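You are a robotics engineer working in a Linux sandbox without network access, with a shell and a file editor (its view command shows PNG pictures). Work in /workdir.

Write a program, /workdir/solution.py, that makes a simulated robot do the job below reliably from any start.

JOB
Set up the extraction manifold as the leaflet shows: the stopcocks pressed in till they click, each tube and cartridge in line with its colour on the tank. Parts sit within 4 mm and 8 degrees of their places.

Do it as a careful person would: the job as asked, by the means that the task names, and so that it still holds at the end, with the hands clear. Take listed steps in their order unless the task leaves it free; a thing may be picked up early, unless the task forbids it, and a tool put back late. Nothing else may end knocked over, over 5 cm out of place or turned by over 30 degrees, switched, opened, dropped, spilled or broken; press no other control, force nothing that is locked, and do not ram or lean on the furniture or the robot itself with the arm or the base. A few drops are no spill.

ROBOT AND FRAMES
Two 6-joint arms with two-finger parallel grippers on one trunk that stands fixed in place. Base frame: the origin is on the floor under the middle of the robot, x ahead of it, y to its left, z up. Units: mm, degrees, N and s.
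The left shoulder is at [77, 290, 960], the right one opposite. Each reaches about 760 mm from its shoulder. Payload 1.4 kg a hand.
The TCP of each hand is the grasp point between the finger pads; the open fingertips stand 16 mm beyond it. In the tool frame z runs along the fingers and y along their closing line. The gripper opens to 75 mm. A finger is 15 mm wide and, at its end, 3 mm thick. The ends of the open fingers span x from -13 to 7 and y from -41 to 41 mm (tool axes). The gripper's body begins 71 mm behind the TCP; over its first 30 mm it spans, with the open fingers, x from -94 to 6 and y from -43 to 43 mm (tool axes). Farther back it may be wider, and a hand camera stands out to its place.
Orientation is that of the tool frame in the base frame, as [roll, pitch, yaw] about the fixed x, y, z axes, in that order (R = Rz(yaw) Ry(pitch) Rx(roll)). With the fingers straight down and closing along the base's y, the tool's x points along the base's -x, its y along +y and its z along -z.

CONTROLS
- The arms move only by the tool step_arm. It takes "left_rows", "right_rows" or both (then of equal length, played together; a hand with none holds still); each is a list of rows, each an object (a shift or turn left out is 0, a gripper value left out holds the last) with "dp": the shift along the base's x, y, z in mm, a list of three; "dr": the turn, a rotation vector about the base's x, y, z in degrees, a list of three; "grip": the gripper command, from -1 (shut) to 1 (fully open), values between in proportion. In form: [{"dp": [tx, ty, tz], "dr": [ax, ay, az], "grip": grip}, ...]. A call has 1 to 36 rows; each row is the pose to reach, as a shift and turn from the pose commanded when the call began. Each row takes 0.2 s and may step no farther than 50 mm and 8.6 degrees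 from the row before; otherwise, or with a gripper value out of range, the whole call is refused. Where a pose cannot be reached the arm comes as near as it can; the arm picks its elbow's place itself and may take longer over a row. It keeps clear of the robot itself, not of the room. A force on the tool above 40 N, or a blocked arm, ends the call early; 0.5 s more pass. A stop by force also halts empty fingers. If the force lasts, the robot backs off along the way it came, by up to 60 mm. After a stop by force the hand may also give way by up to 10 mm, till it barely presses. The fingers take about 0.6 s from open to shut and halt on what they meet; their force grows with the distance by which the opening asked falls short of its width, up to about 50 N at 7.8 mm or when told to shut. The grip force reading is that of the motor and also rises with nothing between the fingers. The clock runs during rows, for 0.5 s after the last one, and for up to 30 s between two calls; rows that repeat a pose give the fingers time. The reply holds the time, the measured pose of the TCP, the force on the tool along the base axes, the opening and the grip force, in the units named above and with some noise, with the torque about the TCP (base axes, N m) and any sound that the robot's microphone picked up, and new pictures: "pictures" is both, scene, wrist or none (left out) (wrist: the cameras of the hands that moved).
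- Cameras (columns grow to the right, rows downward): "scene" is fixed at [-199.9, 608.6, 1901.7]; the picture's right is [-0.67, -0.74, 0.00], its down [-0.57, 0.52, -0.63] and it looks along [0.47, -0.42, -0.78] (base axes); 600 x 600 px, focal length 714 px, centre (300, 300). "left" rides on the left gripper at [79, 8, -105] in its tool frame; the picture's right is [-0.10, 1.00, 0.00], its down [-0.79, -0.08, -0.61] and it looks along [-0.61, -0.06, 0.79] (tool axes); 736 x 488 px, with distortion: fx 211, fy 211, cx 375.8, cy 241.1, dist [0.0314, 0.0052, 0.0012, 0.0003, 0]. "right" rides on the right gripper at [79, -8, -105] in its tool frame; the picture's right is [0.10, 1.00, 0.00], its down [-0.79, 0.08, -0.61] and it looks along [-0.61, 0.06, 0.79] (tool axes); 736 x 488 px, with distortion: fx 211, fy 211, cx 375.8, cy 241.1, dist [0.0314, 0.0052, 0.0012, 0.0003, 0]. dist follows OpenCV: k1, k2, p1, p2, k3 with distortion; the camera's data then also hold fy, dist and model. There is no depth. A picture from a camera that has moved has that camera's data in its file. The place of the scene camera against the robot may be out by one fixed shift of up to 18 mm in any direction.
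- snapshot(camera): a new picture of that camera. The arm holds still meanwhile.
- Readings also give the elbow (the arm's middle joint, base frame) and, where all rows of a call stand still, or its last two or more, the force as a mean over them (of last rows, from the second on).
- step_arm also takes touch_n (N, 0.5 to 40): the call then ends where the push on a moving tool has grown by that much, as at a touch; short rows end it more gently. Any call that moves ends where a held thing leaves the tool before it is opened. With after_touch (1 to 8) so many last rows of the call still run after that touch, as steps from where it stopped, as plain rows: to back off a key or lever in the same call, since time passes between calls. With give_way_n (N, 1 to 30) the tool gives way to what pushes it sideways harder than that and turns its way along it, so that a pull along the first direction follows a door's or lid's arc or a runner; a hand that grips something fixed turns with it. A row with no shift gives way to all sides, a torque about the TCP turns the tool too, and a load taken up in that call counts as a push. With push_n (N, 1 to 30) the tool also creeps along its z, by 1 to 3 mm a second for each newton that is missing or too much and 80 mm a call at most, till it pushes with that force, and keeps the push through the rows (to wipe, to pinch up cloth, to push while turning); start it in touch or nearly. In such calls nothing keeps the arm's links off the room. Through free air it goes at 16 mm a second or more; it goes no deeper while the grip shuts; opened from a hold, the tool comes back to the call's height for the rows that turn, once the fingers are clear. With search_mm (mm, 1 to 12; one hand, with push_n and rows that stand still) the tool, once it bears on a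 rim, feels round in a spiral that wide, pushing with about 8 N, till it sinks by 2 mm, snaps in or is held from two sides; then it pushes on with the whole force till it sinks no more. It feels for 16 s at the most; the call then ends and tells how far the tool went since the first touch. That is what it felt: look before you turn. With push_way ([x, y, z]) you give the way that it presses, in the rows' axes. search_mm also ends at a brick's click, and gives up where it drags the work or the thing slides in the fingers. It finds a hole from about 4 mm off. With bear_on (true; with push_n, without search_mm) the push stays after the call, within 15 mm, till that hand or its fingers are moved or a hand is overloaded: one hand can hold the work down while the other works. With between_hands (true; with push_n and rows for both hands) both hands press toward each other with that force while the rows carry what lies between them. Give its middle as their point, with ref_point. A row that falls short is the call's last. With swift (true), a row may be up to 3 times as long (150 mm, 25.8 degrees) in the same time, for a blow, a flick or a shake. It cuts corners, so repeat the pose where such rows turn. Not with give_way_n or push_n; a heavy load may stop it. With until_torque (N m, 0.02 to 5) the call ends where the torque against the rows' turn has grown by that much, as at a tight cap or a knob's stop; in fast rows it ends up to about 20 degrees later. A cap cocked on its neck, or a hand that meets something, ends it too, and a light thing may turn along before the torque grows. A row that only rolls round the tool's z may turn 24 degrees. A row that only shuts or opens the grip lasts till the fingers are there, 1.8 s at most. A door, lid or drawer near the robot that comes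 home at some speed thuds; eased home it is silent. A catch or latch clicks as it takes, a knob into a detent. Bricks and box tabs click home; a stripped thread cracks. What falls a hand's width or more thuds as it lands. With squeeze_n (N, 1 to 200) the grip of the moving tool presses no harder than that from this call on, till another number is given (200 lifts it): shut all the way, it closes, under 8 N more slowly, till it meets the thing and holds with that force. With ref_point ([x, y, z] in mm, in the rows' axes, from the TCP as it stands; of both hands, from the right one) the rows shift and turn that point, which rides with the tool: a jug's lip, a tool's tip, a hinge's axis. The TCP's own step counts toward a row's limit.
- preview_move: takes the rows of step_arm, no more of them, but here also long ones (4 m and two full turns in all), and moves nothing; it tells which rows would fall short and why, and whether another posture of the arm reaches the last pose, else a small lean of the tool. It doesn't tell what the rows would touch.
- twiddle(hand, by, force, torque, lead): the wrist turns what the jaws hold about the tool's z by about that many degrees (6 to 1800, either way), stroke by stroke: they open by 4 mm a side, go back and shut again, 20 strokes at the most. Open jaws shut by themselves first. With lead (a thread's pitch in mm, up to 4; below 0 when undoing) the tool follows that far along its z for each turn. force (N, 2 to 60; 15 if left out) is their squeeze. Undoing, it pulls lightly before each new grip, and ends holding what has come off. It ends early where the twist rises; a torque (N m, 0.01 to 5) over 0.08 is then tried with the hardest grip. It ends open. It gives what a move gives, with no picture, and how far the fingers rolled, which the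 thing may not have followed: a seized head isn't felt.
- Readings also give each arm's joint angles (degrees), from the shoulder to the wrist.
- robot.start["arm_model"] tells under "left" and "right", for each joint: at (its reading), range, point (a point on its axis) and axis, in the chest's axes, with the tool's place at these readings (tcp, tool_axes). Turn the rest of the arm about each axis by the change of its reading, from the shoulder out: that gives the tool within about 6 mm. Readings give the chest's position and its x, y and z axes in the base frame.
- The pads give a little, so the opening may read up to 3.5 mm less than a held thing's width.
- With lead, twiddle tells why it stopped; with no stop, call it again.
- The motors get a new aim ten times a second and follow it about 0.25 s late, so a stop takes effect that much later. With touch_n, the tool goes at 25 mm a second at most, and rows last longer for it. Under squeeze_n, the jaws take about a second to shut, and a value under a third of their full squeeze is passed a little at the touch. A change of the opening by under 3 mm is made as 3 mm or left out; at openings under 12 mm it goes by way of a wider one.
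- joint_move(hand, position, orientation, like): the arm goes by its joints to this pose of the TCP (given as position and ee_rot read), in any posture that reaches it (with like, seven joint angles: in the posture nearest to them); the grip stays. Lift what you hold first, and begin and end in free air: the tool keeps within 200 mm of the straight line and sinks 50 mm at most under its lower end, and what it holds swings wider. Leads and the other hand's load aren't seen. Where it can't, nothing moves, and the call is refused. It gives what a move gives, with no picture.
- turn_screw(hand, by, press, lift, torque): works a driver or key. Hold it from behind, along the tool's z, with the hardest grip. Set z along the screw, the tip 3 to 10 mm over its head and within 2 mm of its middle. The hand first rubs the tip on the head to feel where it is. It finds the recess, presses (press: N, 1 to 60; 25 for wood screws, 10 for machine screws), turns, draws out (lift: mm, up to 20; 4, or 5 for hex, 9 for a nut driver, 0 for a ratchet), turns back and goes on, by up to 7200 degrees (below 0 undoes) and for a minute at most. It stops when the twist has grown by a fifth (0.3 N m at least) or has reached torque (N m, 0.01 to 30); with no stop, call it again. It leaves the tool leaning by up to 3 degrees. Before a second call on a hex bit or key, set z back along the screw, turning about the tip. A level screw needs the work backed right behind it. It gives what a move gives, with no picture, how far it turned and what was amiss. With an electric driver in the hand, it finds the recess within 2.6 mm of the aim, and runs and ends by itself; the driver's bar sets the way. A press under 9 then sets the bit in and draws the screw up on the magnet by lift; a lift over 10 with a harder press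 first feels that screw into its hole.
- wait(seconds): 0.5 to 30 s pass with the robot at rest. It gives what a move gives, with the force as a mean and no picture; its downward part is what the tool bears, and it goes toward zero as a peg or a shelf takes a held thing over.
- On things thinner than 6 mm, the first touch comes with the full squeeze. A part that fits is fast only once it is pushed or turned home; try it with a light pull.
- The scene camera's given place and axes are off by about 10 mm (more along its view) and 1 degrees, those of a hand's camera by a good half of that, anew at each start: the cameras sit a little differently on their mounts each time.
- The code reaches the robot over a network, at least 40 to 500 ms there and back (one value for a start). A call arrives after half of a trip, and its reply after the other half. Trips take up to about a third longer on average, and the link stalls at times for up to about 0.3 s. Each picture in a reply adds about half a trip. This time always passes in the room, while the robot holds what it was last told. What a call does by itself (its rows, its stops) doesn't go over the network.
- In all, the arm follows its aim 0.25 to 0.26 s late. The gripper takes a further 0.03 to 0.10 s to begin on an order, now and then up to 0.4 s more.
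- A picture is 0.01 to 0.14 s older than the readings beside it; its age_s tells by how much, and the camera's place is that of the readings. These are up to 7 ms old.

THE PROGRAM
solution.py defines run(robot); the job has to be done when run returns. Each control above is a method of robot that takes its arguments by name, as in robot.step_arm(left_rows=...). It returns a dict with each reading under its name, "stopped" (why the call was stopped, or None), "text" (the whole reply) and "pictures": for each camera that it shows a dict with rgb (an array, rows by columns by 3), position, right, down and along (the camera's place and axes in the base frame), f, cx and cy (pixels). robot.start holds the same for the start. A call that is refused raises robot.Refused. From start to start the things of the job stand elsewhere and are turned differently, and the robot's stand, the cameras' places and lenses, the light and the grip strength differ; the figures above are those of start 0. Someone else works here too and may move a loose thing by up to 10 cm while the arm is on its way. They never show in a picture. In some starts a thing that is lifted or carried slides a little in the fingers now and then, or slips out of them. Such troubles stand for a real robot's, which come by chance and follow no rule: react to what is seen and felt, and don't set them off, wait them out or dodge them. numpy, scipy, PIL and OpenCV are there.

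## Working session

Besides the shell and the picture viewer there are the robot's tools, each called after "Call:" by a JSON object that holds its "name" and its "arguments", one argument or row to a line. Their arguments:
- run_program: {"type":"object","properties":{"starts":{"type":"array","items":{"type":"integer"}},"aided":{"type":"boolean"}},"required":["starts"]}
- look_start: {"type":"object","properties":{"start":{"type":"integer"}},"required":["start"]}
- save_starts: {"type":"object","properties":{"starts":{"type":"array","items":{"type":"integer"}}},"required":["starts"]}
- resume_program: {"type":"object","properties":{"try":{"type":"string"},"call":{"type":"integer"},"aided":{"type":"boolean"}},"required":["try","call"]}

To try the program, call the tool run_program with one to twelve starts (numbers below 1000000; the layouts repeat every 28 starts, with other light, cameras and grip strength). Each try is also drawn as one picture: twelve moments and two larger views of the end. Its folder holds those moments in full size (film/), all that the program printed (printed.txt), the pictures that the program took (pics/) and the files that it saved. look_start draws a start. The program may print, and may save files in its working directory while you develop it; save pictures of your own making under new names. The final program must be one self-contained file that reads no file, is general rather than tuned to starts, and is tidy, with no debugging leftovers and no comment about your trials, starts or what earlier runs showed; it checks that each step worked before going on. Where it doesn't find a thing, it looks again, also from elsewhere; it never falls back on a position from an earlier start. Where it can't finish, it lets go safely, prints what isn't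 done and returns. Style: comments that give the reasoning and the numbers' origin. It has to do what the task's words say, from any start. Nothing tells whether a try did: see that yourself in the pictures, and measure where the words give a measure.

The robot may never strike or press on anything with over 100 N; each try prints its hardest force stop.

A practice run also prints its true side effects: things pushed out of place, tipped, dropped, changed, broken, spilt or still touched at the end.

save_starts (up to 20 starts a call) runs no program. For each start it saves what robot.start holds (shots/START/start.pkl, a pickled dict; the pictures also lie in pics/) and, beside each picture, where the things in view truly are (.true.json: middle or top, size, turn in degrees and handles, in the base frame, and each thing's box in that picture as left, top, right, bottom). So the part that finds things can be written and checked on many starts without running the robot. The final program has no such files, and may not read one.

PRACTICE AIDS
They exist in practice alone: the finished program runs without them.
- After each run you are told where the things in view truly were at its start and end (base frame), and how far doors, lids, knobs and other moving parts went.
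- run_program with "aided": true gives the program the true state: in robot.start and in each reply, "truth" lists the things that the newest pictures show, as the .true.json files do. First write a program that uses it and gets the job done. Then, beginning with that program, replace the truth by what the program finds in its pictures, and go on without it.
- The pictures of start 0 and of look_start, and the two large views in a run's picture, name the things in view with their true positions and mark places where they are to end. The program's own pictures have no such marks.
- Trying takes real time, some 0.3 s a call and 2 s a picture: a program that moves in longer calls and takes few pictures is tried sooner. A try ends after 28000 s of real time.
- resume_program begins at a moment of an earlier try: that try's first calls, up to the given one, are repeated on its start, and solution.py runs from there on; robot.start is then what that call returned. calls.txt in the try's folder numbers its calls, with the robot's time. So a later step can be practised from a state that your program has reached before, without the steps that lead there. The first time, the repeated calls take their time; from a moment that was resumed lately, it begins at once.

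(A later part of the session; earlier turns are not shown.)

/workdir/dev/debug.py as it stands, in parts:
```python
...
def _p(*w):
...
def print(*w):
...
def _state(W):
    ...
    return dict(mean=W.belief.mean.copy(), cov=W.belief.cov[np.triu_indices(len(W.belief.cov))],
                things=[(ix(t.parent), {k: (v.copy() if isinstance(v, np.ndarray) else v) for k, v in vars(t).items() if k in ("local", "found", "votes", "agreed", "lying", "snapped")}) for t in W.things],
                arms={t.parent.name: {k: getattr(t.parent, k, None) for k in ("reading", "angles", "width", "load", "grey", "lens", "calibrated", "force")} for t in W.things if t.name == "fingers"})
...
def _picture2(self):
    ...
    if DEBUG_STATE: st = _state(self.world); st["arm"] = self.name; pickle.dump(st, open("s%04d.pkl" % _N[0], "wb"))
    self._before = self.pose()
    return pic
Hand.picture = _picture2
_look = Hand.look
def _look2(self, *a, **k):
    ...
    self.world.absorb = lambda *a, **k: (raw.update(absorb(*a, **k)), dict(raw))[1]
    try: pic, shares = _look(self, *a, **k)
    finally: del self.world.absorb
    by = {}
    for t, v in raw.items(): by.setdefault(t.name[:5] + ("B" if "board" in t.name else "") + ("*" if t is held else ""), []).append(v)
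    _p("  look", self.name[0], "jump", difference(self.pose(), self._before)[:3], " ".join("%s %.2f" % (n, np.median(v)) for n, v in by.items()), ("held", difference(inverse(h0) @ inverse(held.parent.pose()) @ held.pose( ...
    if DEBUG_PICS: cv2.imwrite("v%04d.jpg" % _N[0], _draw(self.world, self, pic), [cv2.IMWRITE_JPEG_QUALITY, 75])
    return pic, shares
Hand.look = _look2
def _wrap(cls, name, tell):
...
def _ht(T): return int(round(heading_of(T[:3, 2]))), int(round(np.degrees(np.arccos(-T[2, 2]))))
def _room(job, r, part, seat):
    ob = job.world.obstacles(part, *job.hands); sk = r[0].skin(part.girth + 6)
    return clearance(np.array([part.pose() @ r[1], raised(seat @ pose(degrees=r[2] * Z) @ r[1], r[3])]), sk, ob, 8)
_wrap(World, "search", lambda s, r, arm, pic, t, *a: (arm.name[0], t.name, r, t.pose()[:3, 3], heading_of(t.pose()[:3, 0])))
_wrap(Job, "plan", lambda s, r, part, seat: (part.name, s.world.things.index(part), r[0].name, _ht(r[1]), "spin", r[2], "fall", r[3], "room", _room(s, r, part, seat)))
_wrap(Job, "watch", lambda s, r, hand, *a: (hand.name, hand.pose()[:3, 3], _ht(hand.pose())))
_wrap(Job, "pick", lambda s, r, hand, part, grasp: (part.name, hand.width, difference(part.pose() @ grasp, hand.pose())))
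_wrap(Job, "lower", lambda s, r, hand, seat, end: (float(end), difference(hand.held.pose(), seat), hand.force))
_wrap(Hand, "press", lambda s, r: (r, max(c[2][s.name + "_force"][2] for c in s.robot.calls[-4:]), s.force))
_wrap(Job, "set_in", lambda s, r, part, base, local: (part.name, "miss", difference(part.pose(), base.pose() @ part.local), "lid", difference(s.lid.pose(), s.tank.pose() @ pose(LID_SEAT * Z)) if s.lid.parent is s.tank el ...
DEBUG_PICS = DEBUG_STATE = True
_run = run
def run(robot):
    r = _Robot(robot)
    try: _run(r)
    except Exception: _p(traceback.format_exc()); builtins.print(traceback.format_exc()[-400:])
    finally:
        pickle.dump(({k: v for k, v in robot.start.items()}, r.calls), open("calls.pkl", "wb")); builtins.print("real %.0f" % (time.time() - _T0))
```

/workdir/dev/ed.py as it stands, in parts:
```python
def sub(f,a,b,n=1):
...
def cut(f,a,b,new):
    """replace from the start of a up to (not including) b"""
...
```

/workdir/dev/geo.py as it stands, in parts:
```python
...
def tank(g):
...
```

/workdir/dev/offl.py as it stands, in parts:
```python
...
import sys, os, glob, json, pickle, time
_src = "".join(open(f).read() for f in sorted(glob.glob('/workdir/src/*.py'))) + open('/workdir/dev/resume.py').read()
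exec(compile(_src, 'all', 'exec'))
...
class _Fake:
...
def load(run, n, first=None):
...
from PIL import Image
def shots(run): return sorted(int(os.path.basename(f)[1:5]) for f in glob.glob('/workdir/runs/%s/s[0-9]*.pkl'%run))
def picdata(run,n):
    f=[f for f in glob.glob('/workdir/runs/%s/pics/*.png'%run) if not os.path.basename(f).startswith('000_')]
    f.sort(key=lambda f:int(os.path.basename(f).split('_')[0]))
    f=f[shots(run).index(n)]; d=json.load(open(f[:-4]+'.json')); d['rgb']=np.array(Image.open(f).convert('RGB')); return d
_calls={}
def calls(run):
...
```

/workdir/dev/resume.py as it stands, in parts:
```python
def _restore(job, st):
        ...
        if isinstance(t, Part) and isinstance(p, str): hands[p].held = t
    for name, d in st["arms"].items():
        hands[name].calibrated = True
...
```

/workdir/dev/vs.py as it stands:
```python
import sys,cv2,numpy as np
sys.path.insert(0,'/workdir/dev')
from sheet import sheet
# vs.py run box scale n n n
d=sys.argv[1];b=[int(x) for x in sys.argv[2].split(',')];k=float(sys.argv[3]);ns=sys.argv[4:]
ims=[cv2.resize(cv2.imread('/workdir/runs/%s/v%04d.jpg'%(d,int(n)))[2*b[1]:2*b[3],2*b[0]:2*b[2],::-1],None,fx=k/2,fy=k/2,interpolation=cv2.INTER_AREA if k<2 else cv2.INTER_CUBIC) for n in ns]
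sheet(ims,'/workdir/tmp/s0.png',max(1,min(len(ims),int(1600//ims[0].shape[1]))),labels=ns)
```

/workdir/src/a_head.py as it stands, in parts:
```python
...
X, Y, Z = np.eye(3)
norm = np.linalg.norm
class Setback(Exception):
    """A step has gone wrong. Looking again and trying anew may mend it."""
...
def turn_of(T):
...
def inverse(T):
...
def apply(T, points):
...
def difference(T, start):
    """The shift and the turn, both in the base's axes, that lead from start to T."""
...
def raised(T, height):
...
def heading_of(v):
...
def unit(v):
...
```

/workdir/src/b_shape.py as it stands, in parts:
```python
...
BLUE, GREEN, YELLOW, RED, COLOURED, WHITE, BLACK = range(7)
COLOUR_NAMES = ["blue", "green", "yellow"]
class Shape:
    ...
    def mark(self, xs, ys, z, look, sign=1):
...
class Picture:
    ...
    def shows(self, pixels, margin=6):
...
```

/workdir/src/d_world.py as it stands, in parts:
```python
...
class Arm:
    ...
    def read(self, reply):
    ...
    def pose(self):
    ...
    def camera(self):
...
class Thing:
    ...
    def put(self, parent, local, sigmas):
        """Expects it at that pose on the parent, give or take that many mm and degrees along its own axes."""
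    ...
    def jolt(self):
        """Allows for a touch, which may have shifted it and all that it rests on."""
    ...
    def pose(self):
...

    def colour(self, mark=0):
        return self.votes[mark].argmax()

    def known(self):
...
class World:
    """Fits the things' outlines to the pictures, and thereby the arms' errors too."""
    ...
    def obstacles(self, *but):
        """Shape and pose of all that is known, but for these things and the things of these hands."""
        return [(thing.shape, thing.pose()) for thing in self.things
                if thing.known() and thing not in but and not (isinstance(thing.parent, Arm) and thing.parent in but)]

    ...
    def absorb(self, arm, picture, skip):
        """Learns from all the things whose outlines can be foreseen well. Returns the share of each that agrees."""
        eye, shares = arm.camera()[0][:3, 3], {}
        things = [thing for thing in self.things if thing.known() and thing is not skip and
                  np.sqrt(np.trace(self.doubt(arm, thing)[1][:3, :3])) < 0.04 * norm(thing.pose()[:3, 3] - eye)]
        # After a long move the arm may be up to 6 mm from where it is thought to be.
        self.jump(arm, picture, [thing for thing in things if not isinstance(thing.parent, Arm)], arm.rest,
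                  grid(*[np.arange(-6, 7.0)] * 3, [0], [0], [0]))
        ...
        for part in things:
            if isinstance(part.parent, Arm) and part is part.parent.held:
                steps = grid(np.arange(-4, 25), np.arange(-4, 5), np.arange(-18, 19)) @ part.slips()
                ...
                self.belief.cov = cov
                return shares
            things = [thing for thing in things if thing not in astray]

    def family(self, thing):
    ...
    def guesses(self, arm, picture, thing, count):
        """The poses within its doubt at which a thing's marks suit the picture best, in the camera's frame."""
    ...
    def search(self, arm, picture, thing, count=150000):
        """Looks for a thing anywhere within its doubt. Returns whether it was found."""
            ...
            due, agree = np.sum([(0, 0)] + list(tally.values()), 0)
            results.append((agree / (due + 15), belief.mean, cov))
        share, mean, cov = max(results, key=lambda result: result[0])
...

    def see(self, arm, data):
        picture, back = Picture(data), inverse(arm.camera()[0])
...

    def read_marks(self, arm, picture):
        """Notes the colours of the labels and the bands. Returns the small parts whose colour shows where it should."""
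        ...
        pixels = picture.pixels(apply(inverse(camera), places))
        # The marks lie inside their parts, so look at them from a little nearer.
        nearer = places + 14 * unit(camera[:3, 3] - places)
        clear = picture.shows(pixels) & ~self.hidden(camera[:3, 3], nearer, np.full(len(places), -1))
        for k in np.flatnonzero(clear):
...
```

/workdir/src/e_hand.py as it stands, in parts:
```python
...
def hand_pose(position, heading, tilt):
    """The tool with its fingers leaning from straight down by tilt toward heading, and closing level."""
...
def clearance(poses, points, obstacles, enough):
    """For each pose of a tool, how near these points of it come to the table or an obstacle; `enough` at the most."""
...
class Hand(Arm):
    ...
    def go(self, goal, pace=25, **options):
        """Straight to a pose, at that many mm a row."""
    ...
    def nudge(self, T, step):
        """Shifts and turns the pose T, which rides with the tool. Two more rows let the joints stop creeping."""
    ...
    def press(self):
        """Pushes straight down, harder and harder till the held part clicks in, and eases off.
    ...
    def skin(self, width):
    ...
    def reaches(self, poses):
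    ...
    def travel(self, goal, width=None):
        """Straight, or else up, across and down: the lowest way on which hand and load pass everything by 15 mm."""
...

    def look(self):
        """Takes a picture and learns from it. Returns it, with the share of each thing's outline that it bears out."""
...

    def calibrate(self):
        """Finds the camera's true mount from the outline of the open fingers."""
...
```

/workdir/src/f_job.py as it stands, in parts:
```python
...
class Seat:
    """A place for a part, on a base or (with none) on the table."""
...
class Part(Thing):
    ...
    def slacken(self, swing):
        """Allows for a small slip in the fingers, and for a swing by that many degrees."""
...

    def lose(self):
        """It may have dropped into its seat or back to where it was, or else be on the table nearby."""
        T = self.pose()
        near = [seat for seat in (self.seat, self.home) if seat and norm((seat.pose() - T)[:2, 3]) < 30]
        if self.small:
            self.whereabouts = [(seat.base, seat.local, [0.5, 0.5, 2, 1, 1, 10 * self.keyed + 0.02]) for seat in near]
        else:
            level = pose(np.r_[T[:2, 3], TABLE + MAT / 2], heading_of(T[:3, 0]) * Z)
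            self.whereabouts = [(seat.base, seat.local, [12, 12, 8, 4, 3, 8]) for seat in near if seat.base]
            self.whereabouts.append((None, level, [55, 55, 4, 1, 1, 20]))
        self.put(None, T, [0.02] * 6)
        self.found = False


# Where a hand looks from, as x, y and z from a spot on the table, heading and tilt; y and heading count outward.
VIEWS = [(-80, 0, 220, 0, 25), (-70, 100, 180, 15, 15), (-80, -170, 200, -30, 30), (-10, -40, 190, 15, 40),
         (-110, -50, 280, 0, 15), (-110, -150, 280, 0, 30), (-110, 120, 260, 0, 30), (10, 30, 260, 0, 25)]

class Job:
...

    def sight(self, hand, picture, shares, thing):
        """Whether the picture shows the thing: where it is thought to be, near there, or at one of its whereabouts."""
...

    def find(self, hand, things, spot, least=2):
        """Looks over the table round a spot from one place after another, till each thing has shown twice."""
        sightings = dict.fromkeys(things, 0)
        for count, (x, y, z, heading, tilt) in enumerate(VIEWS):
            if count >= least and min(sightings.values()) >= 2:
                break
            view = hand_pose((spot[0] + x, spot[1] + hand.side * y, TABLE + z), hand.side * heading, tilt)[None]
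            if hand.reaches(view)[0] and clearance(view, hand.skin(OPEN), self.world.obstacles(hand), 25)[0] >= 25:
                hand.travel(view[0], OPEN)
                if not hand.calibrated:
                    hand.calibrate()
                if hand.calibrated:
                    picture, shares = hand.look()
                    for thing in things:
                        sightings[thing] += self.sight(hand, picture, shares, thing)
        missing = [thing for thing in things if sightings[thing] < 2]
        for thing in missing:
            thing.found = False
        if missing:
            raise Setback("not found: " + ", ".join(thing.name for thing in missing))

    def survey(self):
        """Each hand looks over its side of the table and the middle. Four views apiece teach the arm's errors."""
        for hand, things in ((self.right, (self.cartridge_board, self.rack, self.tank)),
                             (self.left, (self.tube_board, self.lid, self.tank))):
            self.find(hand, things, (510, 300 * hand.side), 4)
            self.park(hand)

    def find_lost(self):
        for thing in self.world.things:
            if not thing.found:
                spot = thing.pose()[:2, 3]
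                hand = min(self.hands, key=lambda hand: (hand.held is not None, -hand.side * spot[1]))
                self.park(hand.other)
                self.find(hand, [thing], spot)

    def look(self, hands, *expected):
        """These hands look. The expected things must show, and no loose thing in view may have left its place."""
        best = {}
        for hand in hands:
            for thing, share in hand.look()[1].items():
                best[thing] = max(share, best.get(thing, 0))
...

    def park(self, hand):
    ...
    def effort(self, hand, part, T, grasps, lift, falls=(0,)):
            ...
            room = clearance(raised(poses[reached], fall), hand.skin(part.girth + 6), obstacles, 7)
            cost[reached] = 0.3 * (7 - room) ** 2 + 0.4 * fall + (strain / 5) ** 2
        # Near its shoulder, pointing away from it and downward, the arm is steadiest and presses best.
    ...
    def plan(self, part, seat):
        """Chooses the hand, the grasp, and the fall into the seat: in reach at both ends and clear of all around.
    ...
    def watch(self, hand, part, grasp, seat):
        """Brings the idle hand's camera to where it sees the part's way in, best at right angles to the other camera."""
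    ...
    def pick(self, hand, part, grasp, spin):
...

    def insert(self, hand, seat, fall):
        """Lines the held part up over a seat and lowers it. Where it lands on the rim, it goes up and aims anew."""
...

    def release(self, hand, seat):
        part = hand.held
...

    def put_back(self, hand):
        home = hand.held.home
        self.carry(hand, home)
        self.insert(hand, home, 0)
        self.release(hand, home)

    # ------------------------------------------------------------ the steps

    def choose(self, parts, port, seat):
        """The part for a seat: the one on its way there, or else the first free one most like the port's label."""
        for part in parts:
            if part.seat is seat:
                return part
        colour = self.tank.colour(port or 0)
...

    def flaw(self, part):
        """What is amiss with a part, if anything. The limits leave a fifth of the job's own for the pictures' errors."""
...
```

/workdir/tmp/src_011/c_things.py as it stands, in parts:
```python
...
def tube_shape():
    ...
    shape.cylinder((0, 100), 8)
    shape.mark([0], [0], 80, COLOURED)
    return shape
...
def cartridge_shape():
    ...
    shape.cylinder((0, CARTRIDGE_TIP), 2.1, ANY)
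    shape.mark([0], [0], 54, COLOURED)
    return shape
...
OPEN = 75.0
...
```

```bash
cd /workdir && cat > tmp/e1.py <<'EOF'
import sys; sys.path.insert(0,'/workdir/dev')
from ed import *
D='src/d_world.py'; H='src/e_hand.py'; J='src/f_job.py'
sub(D,'''    def colour(self, mark=0):''','''    def lose(self):
        """Gives up its place. Someone may have moved it by up to 100 mm, on the table or onto a board."""
        T = self.pose()
        if not self.small:
            level = pose(np.r_[T[:2, 3], TABLE + MAT / 2], heading_of(T[:3, 0]) * Z)
            self.whereabouts.insert(0, (None, level, [55, 55, 4, 1, 1, 20]))
        self.put(None, T, [0.02] * 6)
        self.found = False

    def carrier(self):
        """The arm that it moves with, if any."""
        return self.parent.carrier() if isinstance(self.parent, Thing) else self.parent

    def colour(self, mark=0):''')
sub(D,"if thing.known() and thing not in but and not (isinstance(thing.parent, Arm) and thing.parent in but)]","if thing.known() and thing not in but and thing.carrier() not in but]")
sub(D,"thing is not skip and","thing not in skip and")
sub(D,"if not isinstance(thing.parent, Arm)], arm.rest,","if not thing.carrier()], arm.rest,")
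sub(D,"if isinstance(part.parent, Arm) and part is part.parent.held:","if part.carrier() and part is part.carrier().held:")
sub(D,"results.append((agree / (due + 15), belief.mean, cov))","results.append((agree / (due + (3 if thing.small else 15)), belief.mean, cov))")
cut(H,'    def look(self):','    def calibrate(','''    def look(self, *sought):
        """Takes a picture, searches it for the sought things, and learns from all that it shows.

        Returns for each thing in view the share of its outline that is borne out."""
        picture, world = self.picture(), self.world
        if self.held:
            self.held.slacken(0.3)
        found = [member for thing in sought if world.seek(self, picture, thing) for member in world.family(thing)]
        shares = world.absorb(self, picture, skip=found + [self.other.fingers])
        # The small parts show few edges; their colour in its place proves as much.
        shares.update(dict.fromkeys(world.read_marks(self, picture) | set(found), 1))
        return shares

''')
sub(D,'''    def see(self, arm, data):''','''    def seek(self, arm, picture, thing):
        """Searches round a thing's place or, if that is not known, at each of its whereabouts."""
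        if thing.found:
            return self.search(arm, picture, thing)
        for place in thing.whereabouts:
            thing.put(*place)
            if self.search(arm, picture, thing):
                return True
        return False

    def see(self, arm, data):''')
cut(J,'    def lose(self):','\n\n# Where a hand looks','''    def lose(self):
        """It may also have dropped into its seat, or back to where it was taken from."""
        super().lose()
        sigmas = [0.5, 0.5, 2, 1, 1, 10 * self.keyed + 0.02] if self.small else [12, 12, 8, 4, 3, 8]
        for seat in (self.home, self.seat):
            if seat and seat.base and norm((seat.pose() - self.local)[:2, 3]) < 30:
                self.whereabouts.insert(0, (seat.base, seat.local, sigmas))
''')
cut(J,'    def sight(','    def look(self, hands','''    def find(self, hand, things, spot, least=2):
        """Looks over the table round a spot from one place after another. What does not show twice is lost."""
        sightings = dict.fromkeys(things, 0)
        for count, (x, y, z, heading, tilt) in enumerate(VIEWS):
            if count >= least and min(sightings.values()) >= 2:
                break
            view = hand_pose((spot[0] + x, spot[1] + hand.side * y, TABLE + z), hand.side * heading, tilt)[None]
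            if hand.reaches(view)[0] and clearance(view, hand.skin(OPEN), self.world.obstacles(hand), 25)[0] >= 25:
                hand.travel(view[0], OPEN)
                if not hand.calibrated:
                    hand.calibrate()
                if hand.calibrated:
                    shares = hand.look(*(thing for thing in things if not (thing.small and thing.found)))
                    for thing in things:
                        sightings[thing] += shares.get(thing, 0) > 0.6
        for thing in things:
            if sightings[thing] < 2 and thing.found:
                thing.lose()

    def survey(self):
        """Each hand looks over its side of the table and the middle. Four views apiece teach the arm's errors."""
        for hand, things in ((self.right, (self.cartridge_board, self.rack, self.tank)),
                             (self.left, (self.tube_board, self.lid, self.tank))):
            self.find(hand, things, (510, 300 * hand.side), 4)
            self.park(hand)

    def find_lost(self):
        """The nearer hand looks first, then the other one, as far as they are empty."""
        for thing in self.world.things:
            spot = thing.pose()[:2, 3]
            for hand in sorted(self.hands, key=lambda hand: -hand.side * spot[1]):
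                if not thing.found and not hand.held:
                    self.park(hand.other)
                    self.find(hand, [thing], spot)
            if not thing.found:
                raise Setback(f"the {thing.name} is not found")

''')
sub(J,"hand.look()[1].items()","hand.look().items()")
sub(J,"cost[reached] = 0.3 * (7 - room) ** 2 + 0.4 * fall + (strain / 5) ** 2","cost[reached] = np.where(room > 0, 0.3 * (7 - room) ** 2 + 0.4 * fall + (strain / 5) ** 2, np.inf)")
cut(J,'    def insert(','    def release(','''    def insert(self, hand, seat, fall, height):
        """Lines the held part up at that height over a seat and lowers it. Returns whether it has gone in.

        Where it lands on the rim, it goes up and aims anew."""
        part = hand.held
        for attempt in range(6):
            for _ in range(5):
                self.look([hand, hand.other])
                step = difference(raised(seat.pose(), height), part.pose())
                if norm(step[:2]) < 1.5 and abs(step[2]) < 3 and norm(step[3:]) < 1.5:
                    break
                hand.nudge(part.pose(), step)
            # Later attempts feel round in a spiral, in case the pictures mislead the same way each time.
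            aside = apply(pose(degrees=137 * attempt * Z), 0.35 * max(attempt - 1, 0) * X)
            self.lower(hand, pose(aside) @ seat.pose(), seat.entry, fall + 3)
            if seat.base:
                seat.base.jolt()
            self.look([hand, hand.other])
            miss = difference(part.pose(), seat.pose())
            # A tip that is as low as that, and over the hole, is in it. Beside the hole it would be 4 mm off or more.
            if miss[2] < fall + 5.5 and norm(miss[:2]) < 3.2 and norm(miss[3:]) < 6:
                self.lower(hand, seat.pose(), seat.entry, fall + 0.8)
                return True
            height = seat.entry + 8
            hand.go(raised(hand.pose(), height - miss[2]), 5)
        return False

''')
cut(J,'    def put_back(','    # ------------------------------------------------------------ the steps','''    def put_back(self, hand):
        """Takes the held part back to where it was. Should that fail, it is set down on whatever is under it."""
        part, home = hand.held, hand.held.home
        try:
            self.carry(hand, home)
            self.insert(hand, home, 0, home.entry + 8)
        finally:
            if hand.held:
                T = part.pose()
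                self.lower(hand, raised(T, home.pose()[2, 3] - T[2, 3]), 0, 0.8)
                self.release(hand, home)

''')
cut(J,'    def flaw(',None,'''    def misfit(self, part):
        """How a part misses its seat, if it does. The limits leave a fifth of the job's own for the pictures' errors."""
        if not part.found or part.parent is not part.seat.base:
            return "is not in its place"
        miss = difference(part.pose(), part.seat.pose())
        if norm(miss[:3]) > 3.2 or norm(miss[3:]) > 6.4:
            return f"sits {norm(miss[:3]):.1f} mm and {norm(miss[3:]):.1f} degrees off"

    def flaw(self, part):
        return self.misfit(part) or ("has not clicked" if part in self.stopcocks and not part.clicked else None)

    def set_in(self, parts, port, seat):
        """One try at a step, from whatever state the last one has left."""
        self.find_lost()
        part = self.choose(parts, port, seat)
        if not self.flaw(part):
            return
        inside, astray = part.parent is seat.base, self.misfit(part) and not part.clicked
        hand = part.carrier()
        if hand:
            self.watch(hand.other, part, inverse(part.pose()) @ hand.pose(), seat)
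        else:
            hand, grasp, spin = self.plan(part, seat)
            self.watch(hand.other, part, grasp, seat)
            self.pick(hand, part, grasp, spin)
        if port is not None and part.colour() != self.tank.colour(port):
            self.put_back(hand)
            part.seat = None
            raise Setback(f"seen from near, the {part.name} is {COLOUR_NAMES[part.colour()]}, unlike its label")
        if not inside:
            self.carry(hand, seat)
        # What only sits askew need not come out of its hole to be set right.
        if astray and not self.insert(hand, seat, part.fall, part.fall + 4 if inside else seat.entry + 8):
            self.put_back(hand)
            raise Setback(f"the {part.name} does not go in")
        if part in self.stopcocks:
            hand.press()
        self.release(hand, seat)
        self.look([hand, hand.other], part)
        if self.flaw(part):
            raise Setback(f"the {part.name} {self.flaw(part)}")

    def inspect(self):
        """Looks once more at all that stands on the tank."""
        self.park(self.right)
        self.find(self.left, [self.lid] + self.stopcocks + self.cartridges, self.tank.pose()[:2, 3] - 40 * X[:2])

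    def persist(self, action, *arguments):
        for tries_left in reversed(range(6)):
            try:
                return action(*arguments)
            except Setback as setback:
                print("Setback:", setback)
                if not tries_left:
                    raise

    def assemble(self):
        """Work on a base may shift it, so the rack is checked again under its tubes, and all on top at the end."""
        lower, upper = self.steps[:7], self.steps[7:]
        self.persist(self.survey)
        for step in lower + lower + upper:
            self.persist(self.set_in, *step)
        self.persist(self.inspect)
        for step in upper:
            self.persist(self.set_in, *step)

    def finish(self, hand):
        if hand.held:
            self.put_back(hand)
        self.park(hand)

    def report(self):
        for parts, port, seat in self.steps:
            part = self.choose(parts, port, seat)
            if self.flaw(part):
                print(f"Not done: the {part.name} at {seat.local[0, 3] if port is None else PORTS[port]:.0f} mm {self.flaw(part)}")


def run(robot):
    job = Job(robot)
    for action in (job.assemble, lambda: job.persist(job.finish, job.right), lambda: job.persist(job.finish, job.left)):
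        try:
            action()
        except (Setback, robot.Refused) as trouble:
            print("Given up:", trouble)
    job.report()
''')
G='dev/debug.py'
sub(G,'''k in ("local", "found", "votes", "agreed", "lying", "snapped")}) for t in W.things],''','''k in ("local", "found", "votes", "lying", "clicked", "fall")}) for t in W.things],
                seats=[{k: (ix(getattr(t, k).base), getattr(t, k).local, getattr(t, k).entry) for k in ("home", "seat") if getattr(t, k, None)} for t in W.things],
                where=[[(ix(p), l, s) for p, l, s in t.whereabouts] for t in W.things],''')
sub(G,"    self._before = self.pose()\n","    self._before = self.pose(); self._pic = pic\n")
sub(G,"    try: pic, shares = _look(self, *a, **k)\n","    try: shares = _look(self, *a, **k); pic = self._pic\n")
sub(G,'''("held", difference(inverse(h0) @ inverse(held.parent.pose()) @ held.pose(), np.eye(4)), int(min(held.agreed, 999))) if held else "")''','''"held %s" % difference(inverse(h0) @ inverse(held.parent.pose()) @ held.pose(), np.eye(4)) if held else "")''')
sub(G,"    return pic, shares\n","    return shares\n")
cut(G,'def _room(','DEBUG_PICS =','''def _room(job, r, part, seat):
    ob = job.world.obstacles(part, *job.hands); sk = r[0].skin(part.girth + 6)
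    return clearance(np.array([part.pose() @ r[2] @ r[1], raised(seat.pose() @ r[1], part.fall)]), sk, ob, 8)
_jump = World.jump
def _jump2(self, arm, pic, things, slot, steps):
    m = self.belief.mean[slot].copy(); r = _jump(self, arm, pic, things, slot, steps)
    if r: _p("  JUMP", arm.name[0], "scene" if slot is arm.rest else things[0].name, self.belief.mean[slot] - m)
    return r
World.jump = _jump2
_wrap(World, "search", lambda s, r, arm, pic, t, *a: (arm.name[0], t.name, r, t.pose()[:3, 3], heading_of(t.pose()[:3, 0])))
_wrap(Job, "plan", lambda s, r, part, seat: (part.name, s.world.things.index(part), r[0].name, _ht(r[1]), "spin", turn_of(r[2])[2], "fall", part.fall, "room", _room(s, r, part, seat)))
_wrap(Job, "watch", lambda s, r, hand, *a: (hand.name, hand.pose()[:3, 3], _ht(hand.pose())))
_wrap(Job, "pick", lambda s, r, hand, part, grasp, spin: (part.name, hand.width, difference(part.pose() @ grasp, hand.pose())))
_wrap(Job, "lower", lambda s, r, hand, T, entry, end: (hand.held.name, float(end), difference(hand.held.pose(), T), hand.force))
_wrap(Hand, "press", lambda s, r: (s.held.clicked, max(c[2][s.name + "_force"][2] for c in s.robot.calls[-4:]), s.force))
def _off(s, part): return difference(part.pose(), part.seat.pose()) if part.seat and part.parent is part.seat.base else ""
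_wrap(Job, "release", lambda s, r, hand, seat: ("lid", _off(s, s.lid), "rack", _off(s, s.rack), "real %.0f cpu %.0f" % (time.time() - _T0, time.process_time())))
_wrap(Job, "report", lambda s, r: ["\\n     %s %s %s" % (p.name, p.pose()[:3, 3], _off(s, p)) for p in s.world.things if isinstance(p, Part)])
''')
R='dev/resume.py'
sub(R,"    for name, d in st[\"arms\"].items():",'''    th = lambda i: None if i is None else W.things[i]
    for t, seats, where in zip(W.things, st.get("seats", []), st.get("where", [])):
        t.whereabouts = [(th(p), l, s) for p, l, s in where]
        if "home" in seats: t.home = Seat(th(seats["home"][0]), *seats["home"][1:])
        if "seat" in seats: t.seat = next(s for _, _, s in job.steps if s.base is th(seats["seat"][0]) and np.allclose(s.local, seats["seat"][1]))
    for name, d in st["arms"].items():''')
sub('dev/offl.py','''def shots(run): return''','''import functools
@functools.lru_cache(None)
def _files(run):
    f=[f for f in glob.glob('/workdir/runs/%s/pics/*.png'%run) if not os.path.basename(f).startswith('000_')]
    f.sort(key=lambda f:int(os.path.basename(f).split('_')[0])); return f
@functools.lru_cache(None)
def shots(run): return''')
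cut('dev/offl.py',"def picdata(run,n):","_calls={}",'''def picdata(run,n):
    f=_files(run)[shots(run).index(n)]; d=json.load(open(f[:-4]+'.json')); d['rgb']=np.array(Image.open(f).convert('RGB')); return d
''')
EOF
python tmp/e1.py && ./mk.sh debug && cat > dev/t7.py <<'EOF'
"""replays the survey pictures of stored runs through the present code"""
from offl import *
from offl import _Fake
for run in sys.argv[1:]:
    start,cs=calls(run); job=Job(_Fake(start)); W=job.world; sh=shots(run); out=[]
    for n,(name,k,rep) in enumerate(cs[:25],1):
        for h in job.hands: h.read(rep); h.fingers.shape=finger_shape(h.width)
        if n not in sh: continue
        h=job.left if 'left_rows' in k else job.right
        if h.width<74: break
        d=picdata(run,n); h.read(dict(rep,pictures={h.name:d})); h.picture=lambda: W.see(h,d)
        if not h.calibrated: h.calibrate(); continue
        things=(job.cartridge_board,job.rack,job.tank) if h is job.right else (job.tube_board,job.lid,job.tank)
        s=h.look(*things); keep=W.belief.mean.copy(),W.belief.cov.copy()
        s2=W.absorb(h,h.picture(),[h.other.fingers]); W.belief.mean,W.belief.cov=keep
        out.append(h.name[0]+' '+' '.join('%.1f/%.1f'%(s.get(t,0),s2.get(t,0)) for t in things))
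    print(run,' | '.join(out)); print('    offsets',W.belief.mean[job.left.offsets].round(1),W.belief.mean[job.right.offsets].round(1),'tank',job.tank.pose()[:3,3].round(0),[job.tank.colour(i) for i in range(6)]==[0,0,1,1,2,2],sorted(t.colour() for t in job.tubes)==sorted(t.colour() for t in job.cartridges)==[0,0,1,1,2,2])
EOF
cd dev; export OMP_NUM_THREADS=1 OPENBLAS_NUM_THREADS=1; (python t7.py 011_start{8,12,0,2,3,5} > ../tmp/o1.txt 2>&1 &  python t7.py 011_start{6,7,9,10,11,13} > ../tmp/o2.txt 2>&1; wait); cat ../tmp/o1.txt ../tmp/o2.txt
```

```text
1521 solution.py
011_start8 r 1.0/0.9 1.0/0.9 1.0/1.0 | r 1.0/1.0 1.0/0.9 0.0/0.0 | r 1.0/1.0 1.0/0.9 1.0/1.0 | r 1.0/1.0 1.0/0.9 0.0/0.0 | l 1.0/1.0 1.0/0.8 1.0/1.0 | l 1.0/1.0 1.0/0.8 1.0/0.8 | l 1.0/1.0 0.0/0.0 1.0/1.0 | l 1.0/1.0 0.0/0.0 1.0/0.8
    offsets [-0.1  0.4 -0.1  2.2  1.4 -2.2] [ 0.1  0.2  0.6  0.5 -0.7  5.8] tank [541.  71. 740.] True True
011_start12 r 0.0/0.0 1.0/0.8 1.0/1.0 | r 0.0/0.0 1.0/0.8 0.0/0.0 | r 0.0/0.0 1.0/0.8 1.0/0.9 | r 0.0/0.0 1.0/0.9 0.0/0.0 | l 1.0/1.0 1.0/0.9 1.0/1.0 | l 1.0/0.9 1.0/0.9 1.0/1.0 | l 1.0/1.0 0.0/0.0 1.0/1.0 | l 1.0/1.0 1.0/1.0 1.0/0.9
    offsets [ 0.3 -0.3 -0.  -0.6  0.1  0.4] [-0.5  0.6 -0.1  1.2 -1.8  6.3] tank [560.  75. 740.] True False
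011_start0 r 1.0/0.9 1.0/0.8 1.0/1.0 | r 1.0/1.0 1.0/0.9 0.0/0.0 | r 1.0/0.9 1.0/0.9 1.0/1.0 | r 1.0/1.0 1.0/0.9 0.0/0.0 | l 1.0/1.0 1.0/0.9 1.0/1.0 | l 1.0/0.9 1.0/0.9 1.0/0.8 | l 1.0/1.0 0.0/0.0 1.0/0.9 | l 1.0/1.0 1.0/1.0 1.0/1.0
    offsets [ 0.7  0.2  0.1 -1.3  0.8  1.5] [-0.5  0.6  0.1  2.1  0.8 -1.6] tank [543.  44. 740.] True False
011_start2 r 1.0/1.0 1.0/0.9 1.0/1.0 | r 1.0/1.0 1.0/0.9 0.0/0.0 | r 1.0/1.0 1.0/0.9 1.0/0.9 | r 1.0/1.0 1.0/1.0 0.0/0.0 | l 1.0/0.9 1.0/0.9 1.0/1.0 | l 1.0/0.9 1.0/0.9 1.0/1.0 | l 1.0/1.0 0.0/0.0 1.0/1.0 | l 1.0/1.0 1.0/1.0 1.0/1.0
    offsets [ 0.6  0.2  0.4 -1.5  1.   2.8] [-0.1  0.7  0.3  0.4  1.   2.8] tank [563.  74. 740.] True True
011_start3 r 1.0/0.9 1.0/0.9 1.0/1.0 | r 1.0/1.0 1.0/0.9 0.0/0.0 | r 1.0/0.9 1.0/0.9 1.0/0.9 | r 1.0/1.0 1.0/0.9 0.0/0.0 | l 1.0/1.0 1.0/0.9 1.0/1.0 | l 1.0/1.0 1.0/0.9 1.0/1.0 | l 1.0/1.0 0.0/0.0 1.0/1.0 | l 1.0/1.0 1.0/1.0 1.0/1.0
    offsets [ 0.3 -0.3 -0.2 -0.5  0.1  0.6] [-0.6  0.4  0.3  1.1 -0.8 -2.6] tank [548.  56. 740.] True True
011_start5 r 1.0/0.8 1.0/0.8 1.0/1.0 | r 1.0/1.0 1.0/0.9 0.0/0.0 | r 1.0/1.0 1.0/0.9 1.0/1.0 | r 1.0/1.0 1.0/0.9 0.0/0.0 | l 1.0/1.0 1.0/0.9 1.0/0.8 | l 1.0/1.0 1.0/0.8 0.0/0.0 | l 1.0/0.9 0.0/0.0 1.0/0.9 | l 1.0/1.0 1.0/1.0 0.0/0.0
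    offsets [ 0.4  0.5 -0.1  0.1  0.2  1.7] [-0.7 -0.2  0.9  1.7  0.7 -2.5] tank [519.  35. 740.] True True
011_start6 r 1.0/0.9 1.0/0.8 1.0/1.0 | r 1.0/1.0 1.0/0.9 0.0/0.0 | r 1.0/0.8 1.0/0.9 1.0/1.0 | r 1.0/1.0 1.0/0.9 0.0/0.0 | l 1.0/0.7 0.0/0.0 1.0/1.0 | l 1.0/0.6 0.0/0.0 1.0/1.0 | l 1.0/1.0 0.0/0.0 1.0/1.0 | l 1.0/1.0 0.0/0.0 1.0/1.0 | l 1.0/0.8 1.0/0.9 1.0/1.0
    offsets [ 0.7  0.7 -0.2  1.   0.2  1.7] [-0.6  0.6  0.2  3.5 -0.6  0.8] tank [563.  55. 740.] True True
011_start7 r 1.0/0.9 1.0/0.9 1.0/1.0 | r 1.0/0.8 1.0/0.8 0.0/0.0 | r 1.0/0.9 1.0/0.9 1.0/1.0 | r 1.0/1.0 1.0/0.9 0.9/0.9 | l 1.0/1.0 1.0/0.9 1.0/1.0 | l 1.0/1.0 1.0/0.9 1.0/1.0 | l 1.0/1.0 0.0/0.0 1.0/1.0 | l 1.0/1.0 0.0/0.0 1.0/0.9
    offsets [-0.5  0.5  0.1  0.8  0.2 -0.8] [ 0.5 -0.2 -0.3 -2.4  1.6  0.3] tank [556.  62. 740.] True True
011_start9 r 1.0/0.9 1.0/0.9 0.0/0.0 | r 1.0/1.0 1.0/0.9 0.0/0.0 | r 1.0/0.8 1.0/0.9 1.0/0.7 | r 1.0/1.0 1.0/0.9 0.0/0.0 | l 1.0/1.0 1.0/0.9 1.0/1.0 | l 1.0/1.0 1.0/0.9 1.0/1.0 | l 1.0/1.0 1.0/1.0 1.0/1.0 | l 1.0/1.0 1.0/1.0 1.0/1.0
    offsets [-0.2 -0.2  0.6 -2.7 -0.2  0.9] [-0.4  1.1 -0.2 -1.4 -1.5 -1.6] tank [559.  54. 740.] True False
011_start10 r 1.0/1.0 1.0/0.9 1.0/1.0 | r 1.0/0.9 1.0/0.9 0.0/0.0 | r 1.0/1.0 1.0/0.9 1.0/1.0 | r 1.0/1.0 1.0/0.8 0.0/0.0 | l 1.0/1.0 1.0/1.0 1.0/1.0 | l 1.0/1.0 1.0/1.0 1.0/1.0 | l 1.0/1.0 1.0/1.0 1.0/0.9 | l 1.0/1.0 1.0/0.9 1.0/0.9
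    offsets [ 0.3  0.4  0.5  2.   0.7 -1.2] [0.1 0.2 0.3 1.7 1.1 0.6] tank [530.  53. 740.] True True
011_start11 r 1.0/0.9 1.0/0.8 1.0/1.0 | r 1.0/1.0 1.0/0.8 0.0/0.0 | r 1.0/0.9 1.0/0.9 1.0/0.8 | r 1.0/0.9 1.0/0.8 0.0/0.0 | l 1.0/0.7 0.0/0.0 1.0/1.0 | l 1.0/0.6 0.0/0.0 1.0/1.0 | l 1.0/1.0 0.0/0.0 1.0/1.0 | l 1.0/1.0 0.0/0.0 1.0/1.0 | l 1.0/0.8 1.0/0.9 1.0/0.9
    offsets [ 0.3 -0.8  0.4 -2.7  0.4 -0.5] [ 0.   0.9 -0.4 -0.8  0.9  2.5] tank [538.  66. 740.] True True
011_start13 r 1.0/0.8 1.0/0.8 1.0/1.0 | r 1.0/1.0 1.0/0.8 0.0/0.0 | r 1.0/0.9 1.0/0.9 1.0/1.0 | r 1.0/1.0 1.0/0.9 0.0/0.0 | l 1.0/0.9 1.0/0.9 1.0/0.9 | l 1.0/0.8 1.0/0.9 1.0/0.8 | l 1.0/0.8 1.0/1.0 1.0/0.9 | l 1.0/0.9 1.0/1.0 0.0/0.0
    offsets [ 0.2  0.  -0.3 -1.3  0.7  2.5] [-0.6  0.4  0.1 -0.6 -1.3  0.7] tank [526.  56. 740.] True False
```

```bash
cd /workdir && grep '\* search' runs/011_start12/log.txt | head -5; cd dev; export OMP_NUM_THREADS=1 OPENBLAS_NUM_THREADS=1; cat >> t7.py <<'EOF'
    print('    ',' '.join('%s'%t.votes[0].round(1) for t in job.tubes)); print('    ',' '.join('%s'%t.votes[0].round(1) for t in job.cartridges))
EOF
(python t7.py 011_start{0,9} > ../tmp/o1.txt 2>&1 &  python t7.py 011_start13 > ../tmp/o2.txt 2>&1; wait); grep -v '^011' ../tmp/o1.txt ../tmp/o2.txt -h; python - <<'EOF'
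from offl import *
for r in ('011_start0','011_start9','011_start13'):
    job,_=load(r,shots(r)[-1]); print([int(t.colour()) for t in job.tubes],[int(t.colour()) for t in job.cartridges])
EOF
python vs.py 011_start12 0,0,736,488 1 3 5 7 9
```

```text
3 * search r cartridge board True [ 426.2 -256.1  740. ] -88.0
3 * search r rack True [ 536.6 -253.1  748. ] -88.1
3 * search r tank True [524.5  93.  740. ] -84.3
13 * search l tube board True [541.4 367.5 740. ] -90.3
13 * search l lid True [417.8 367.2 748. ] -90.5
    offsets [ 0.7  0.2  0.1 -1.3  0.8  1.5] [-0.5  0.6  0.1  2.1  0.8 -1.6] tank [543.  44. 740.] True False
     [-0.1  0.2  0.1] [ 0.4 -0.1 -0.4] [-0.5  0.1  0.5] [-0.1  0.3  0.1] [ 0.6 -0.2 -0.6] [-0.7  0.2  0.7]
     [-0.1  0.2  0.1] [-0.3  0.1  0.3] [ 0.3 -0.1 -0.3] [-0.   0.1  0. ] [0. 0. 0.] [ 0.4 -0.1 -0.4]
    offsets [-0.2 -0.2  0.6 -2.7 -0.2  0.9] [-0.4  1.1 -0.2 -1.4 -1.5 -1.6] tank [559.  54. 740.] True False
     [-0.1  0.2  0.1] [ 0.4 -0.1 -0.4] [-0.5  0.1  0.5] [-0.1  0.2  0.1] [ 0.6 -0.2 -0.6] [-0.7  0.2  0.7]
     [-0.1  0.2  0.1] [-0.2  0.   0.2] [ 0.1 -0.  -0.1] [0. 0. 0.] [0. 0. 0.] [0. 0. 0.]
    offsets [ 0.2  0.  -0.3 -1.3  0.7  2.5] [-0.6  0.4  0.1 -0.6 -1.3  0.7] tank [526.  56. 740.] True False
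     [-0.1  0.2  0.1] [ 0.4 -0.1 -0.4] [-0.5  0.1  0.5] [-0.1  0.3  0.1] [ 0.7 -0.2 -0.7] [-0.8  0.2  0.8]
     [-0.1  0.2  0.1] [-0.2  0.   0.2] [ 0.2 -0.  -0.2] [0. 0. 0.] [-0.3  0.1  0.3] [ 0.3 -0.1 -0.3]
[1, 0, 2, 1, 0, 2] [1, 2, 0, 1, 2, 0]
[1, 0, 2, 1, 0, 2] [1, 2, 0, 1, 2, 0]
[1, 0, 2, 1, 0, 2] [1, 2, 0, 1, 2, 0]
```

View /workdir/tmp/s0.png

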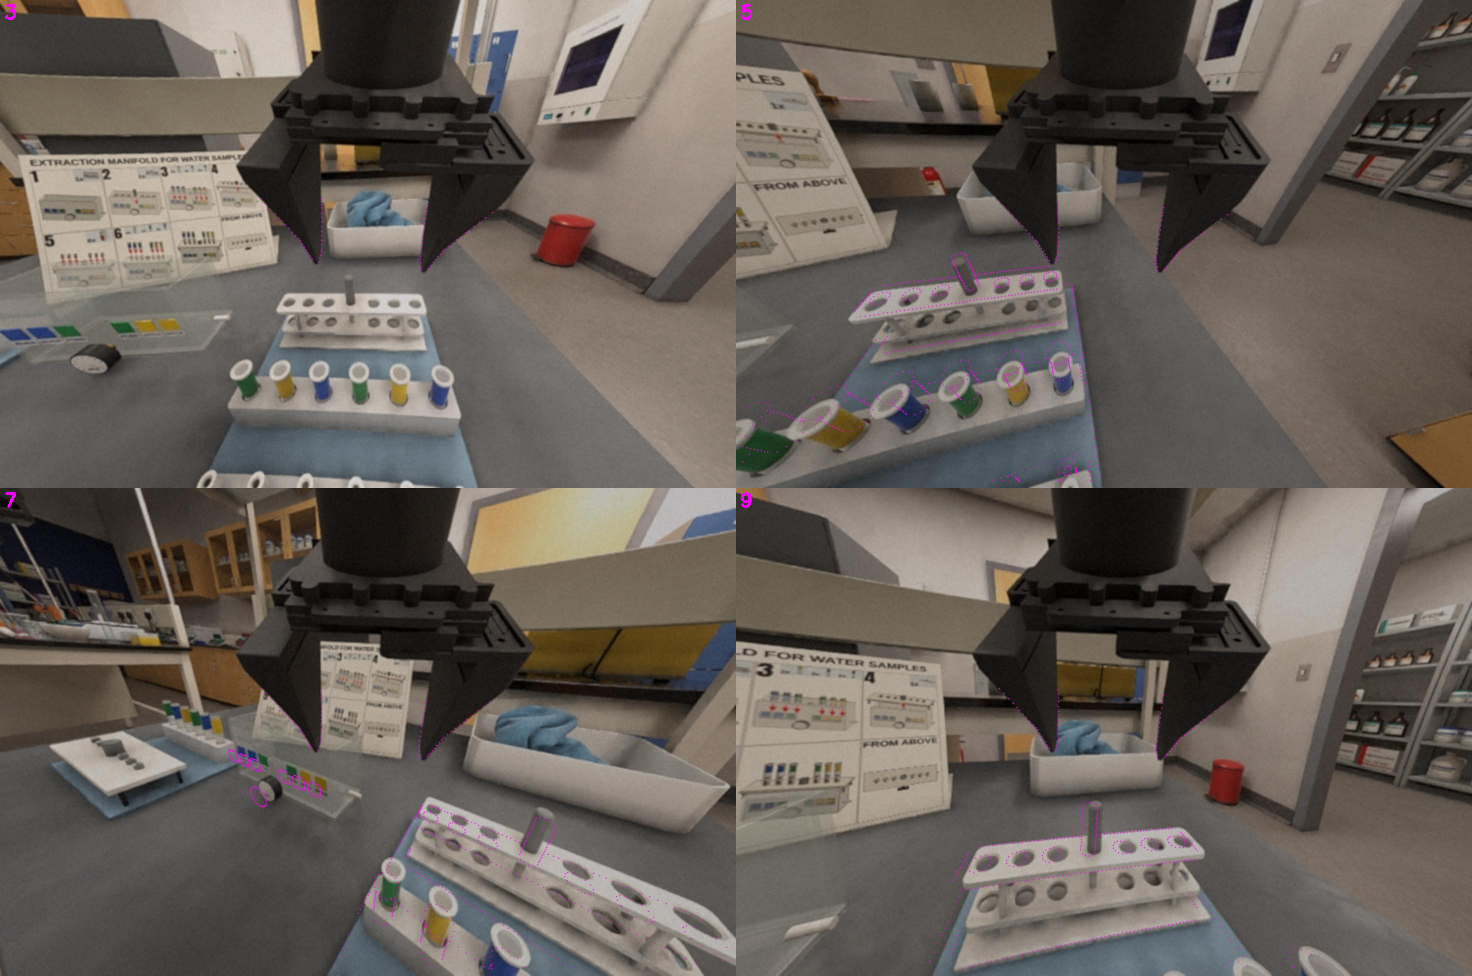

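```bash
cd /workdir && cat > tmp/e1.py <<'EOF'
import sys; sys.path.insert(0,'/workdir/dev')
from ed import *
D='src/d_world.py'; H='src/e_hand.py'; J='src/f_job.py'; C='src/c_things.py'
sub(C,"shape.mark([0], [0], 54, COLOURED)","shape.mark([0], [0], 49, COLOURED)")
sub(C,"shape.mark([0], [0], 80, COLOURED)","shape.mark([0], [0], 76, COLOURED)")
sub(D,'''        # The marks lie inside their parts, so look at them from a little nearer.
        nearer = places + 14 * unit(camera[:3, 3] - places)
''','''        # The marks lie inside their parts, so the line of sight is tested from 10 mm beside them on.
        sights = camera[:3, 3] - places
        nearer = places + 10 * sights / norm(sights * (1, 1, 0.35), axis=1, keepdims=True)
''')
EOF
python tmp/e1.py; cd dev; cat > t8.py <<'EOF'
from offl import *
from offl import _Fake
run=sys.argv[1]; n=int(sys.argv[2]); name=sys.argv[3]
for seed in range(4):
    start,cs=calls(run); job=Job(_Fake(start)); W=job.world; W.random=np.random.default_rng(seed)
    h=job.right if name in('rack','cartridge_board') else job.left
    for m in (n-1,n):
        d=picdata(run,m); h.read(dict(cs[m-1][2],pictures={h.name:d})); h.picture=lambda: W.see(h,d)
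        if m<n: h.calibrate()
    pic=h.picture(); t=getattr(job,name); t.put(*t.whereabouts[0]); t.found=True
    g=W.guesses(h,pic,t,150000); cam=h.camera()[0]
    fit=W.fit; res=[]
    def f(*a): r=fit(*a); res.append((np.sum(list(r[1].values()),0),t.pose()[:3,3].round(0))); return r
    W.fit=f; W.guesses=lambda *a:g; t.found=False
    print(W.search(h,pic,t),[((cam@x)[:3,3].round(0),round(heading_of((cam@x)[:3,0]))) for x in g],res)
EOF
export OMP_NUM_THREADS=1 OPENBLAS_NUM_THREADS=1; python t8.py 011_start12 3 cartridge_board;  python t8.py 011_start6 13 lid; python vs.py 011_start6 0,0,736,488 1 13 15
```

```text
False [(array([ 430., -279.,  731.]), -85), (array([ 440., -280.,  714.]), -85), (array([ 419., -280.,  747.]), -83)] [(array([324, 157]), array([ 429., -256.,  740.])), (array([327, 125]), array([ 426., -253.,  740.])), (array([324, 158]), array([ 429., -256.,  740.]))]
False [(array([ 429., -280.,  732.]), -85), (array([ 422., -285.,  737.]), -89), (array([ 441., -279.,  716.]), -88)] [(array([324, 160]), array([ 429., -256.,  740.])), (array([324, 159]), array([ 429., -256.,  740.])), (array([322, 160]), array([ 428., -256.,  740.]))]
False [(array([ 431., -280.,  733.]), -85), (array([ 440., -281.,  727.]), -90), (array([ 420., -282.,  740.]), -86)] [(array([325, 159]), array([ 429., -256.,  740.])), (array([325, 159]), array([ 428., -256.,  740.])), (array([324, 157]), array([ 429., -256.,  740.]))]
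False [(array([ 429., -281.,  737.]), -85), (array([ 437., -280.,  717.]), -85), (array([ 417., -281.,  739.]), -85)] [(array([324, 157]), array([ 429., -256.,  740.])), (array([323, 157]), array([ 428., -256.,  740.])), (array([324, 156]), array([ 429., -256.,  740.]))]
False [(array([447., 336., 696.]), -95), (array([429., 354., 730.]), -87), (array([440., 342., 706.]), -91)] [(array([348, 104]), array([481., 353., 748.])), (array([322, 160]), array([440., 359., 748.])), (array([344, 107]), array([474., 349., 748.]))]
False [(array([450., 334., 689.]), -93), (array([442., 338., 701.]), -95), (array([426., 353., 732.]), -86)] [(array([357,  97]), array([490., 355., 748.])), (array([347, 103]), array([479., 352., 748.])), (array([322, 156]), array([441., 357., 748.]))]
False [(array([446., 335., 697.]), -95), (array([426., 353., 734.]), -86), (array([440., 342., 707.]), -90)] [(array([348, 106]), array([481., 354., 748.])), (array([322, 156]), array([441., 357., 748.])), (array([344, 109]), array([474., 348., 748.]))]
False [(array([450., 338., 688.]), -95), (array([429., 355., 730.]), -87), (array([441., 342., 707.]), -90)] [(array([349, 105]), array([482., 354., 748.])), (array([322, 157]), array([440., 358., 748.])), (array([344, 110]), array([474., 348., 748.]))]
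```

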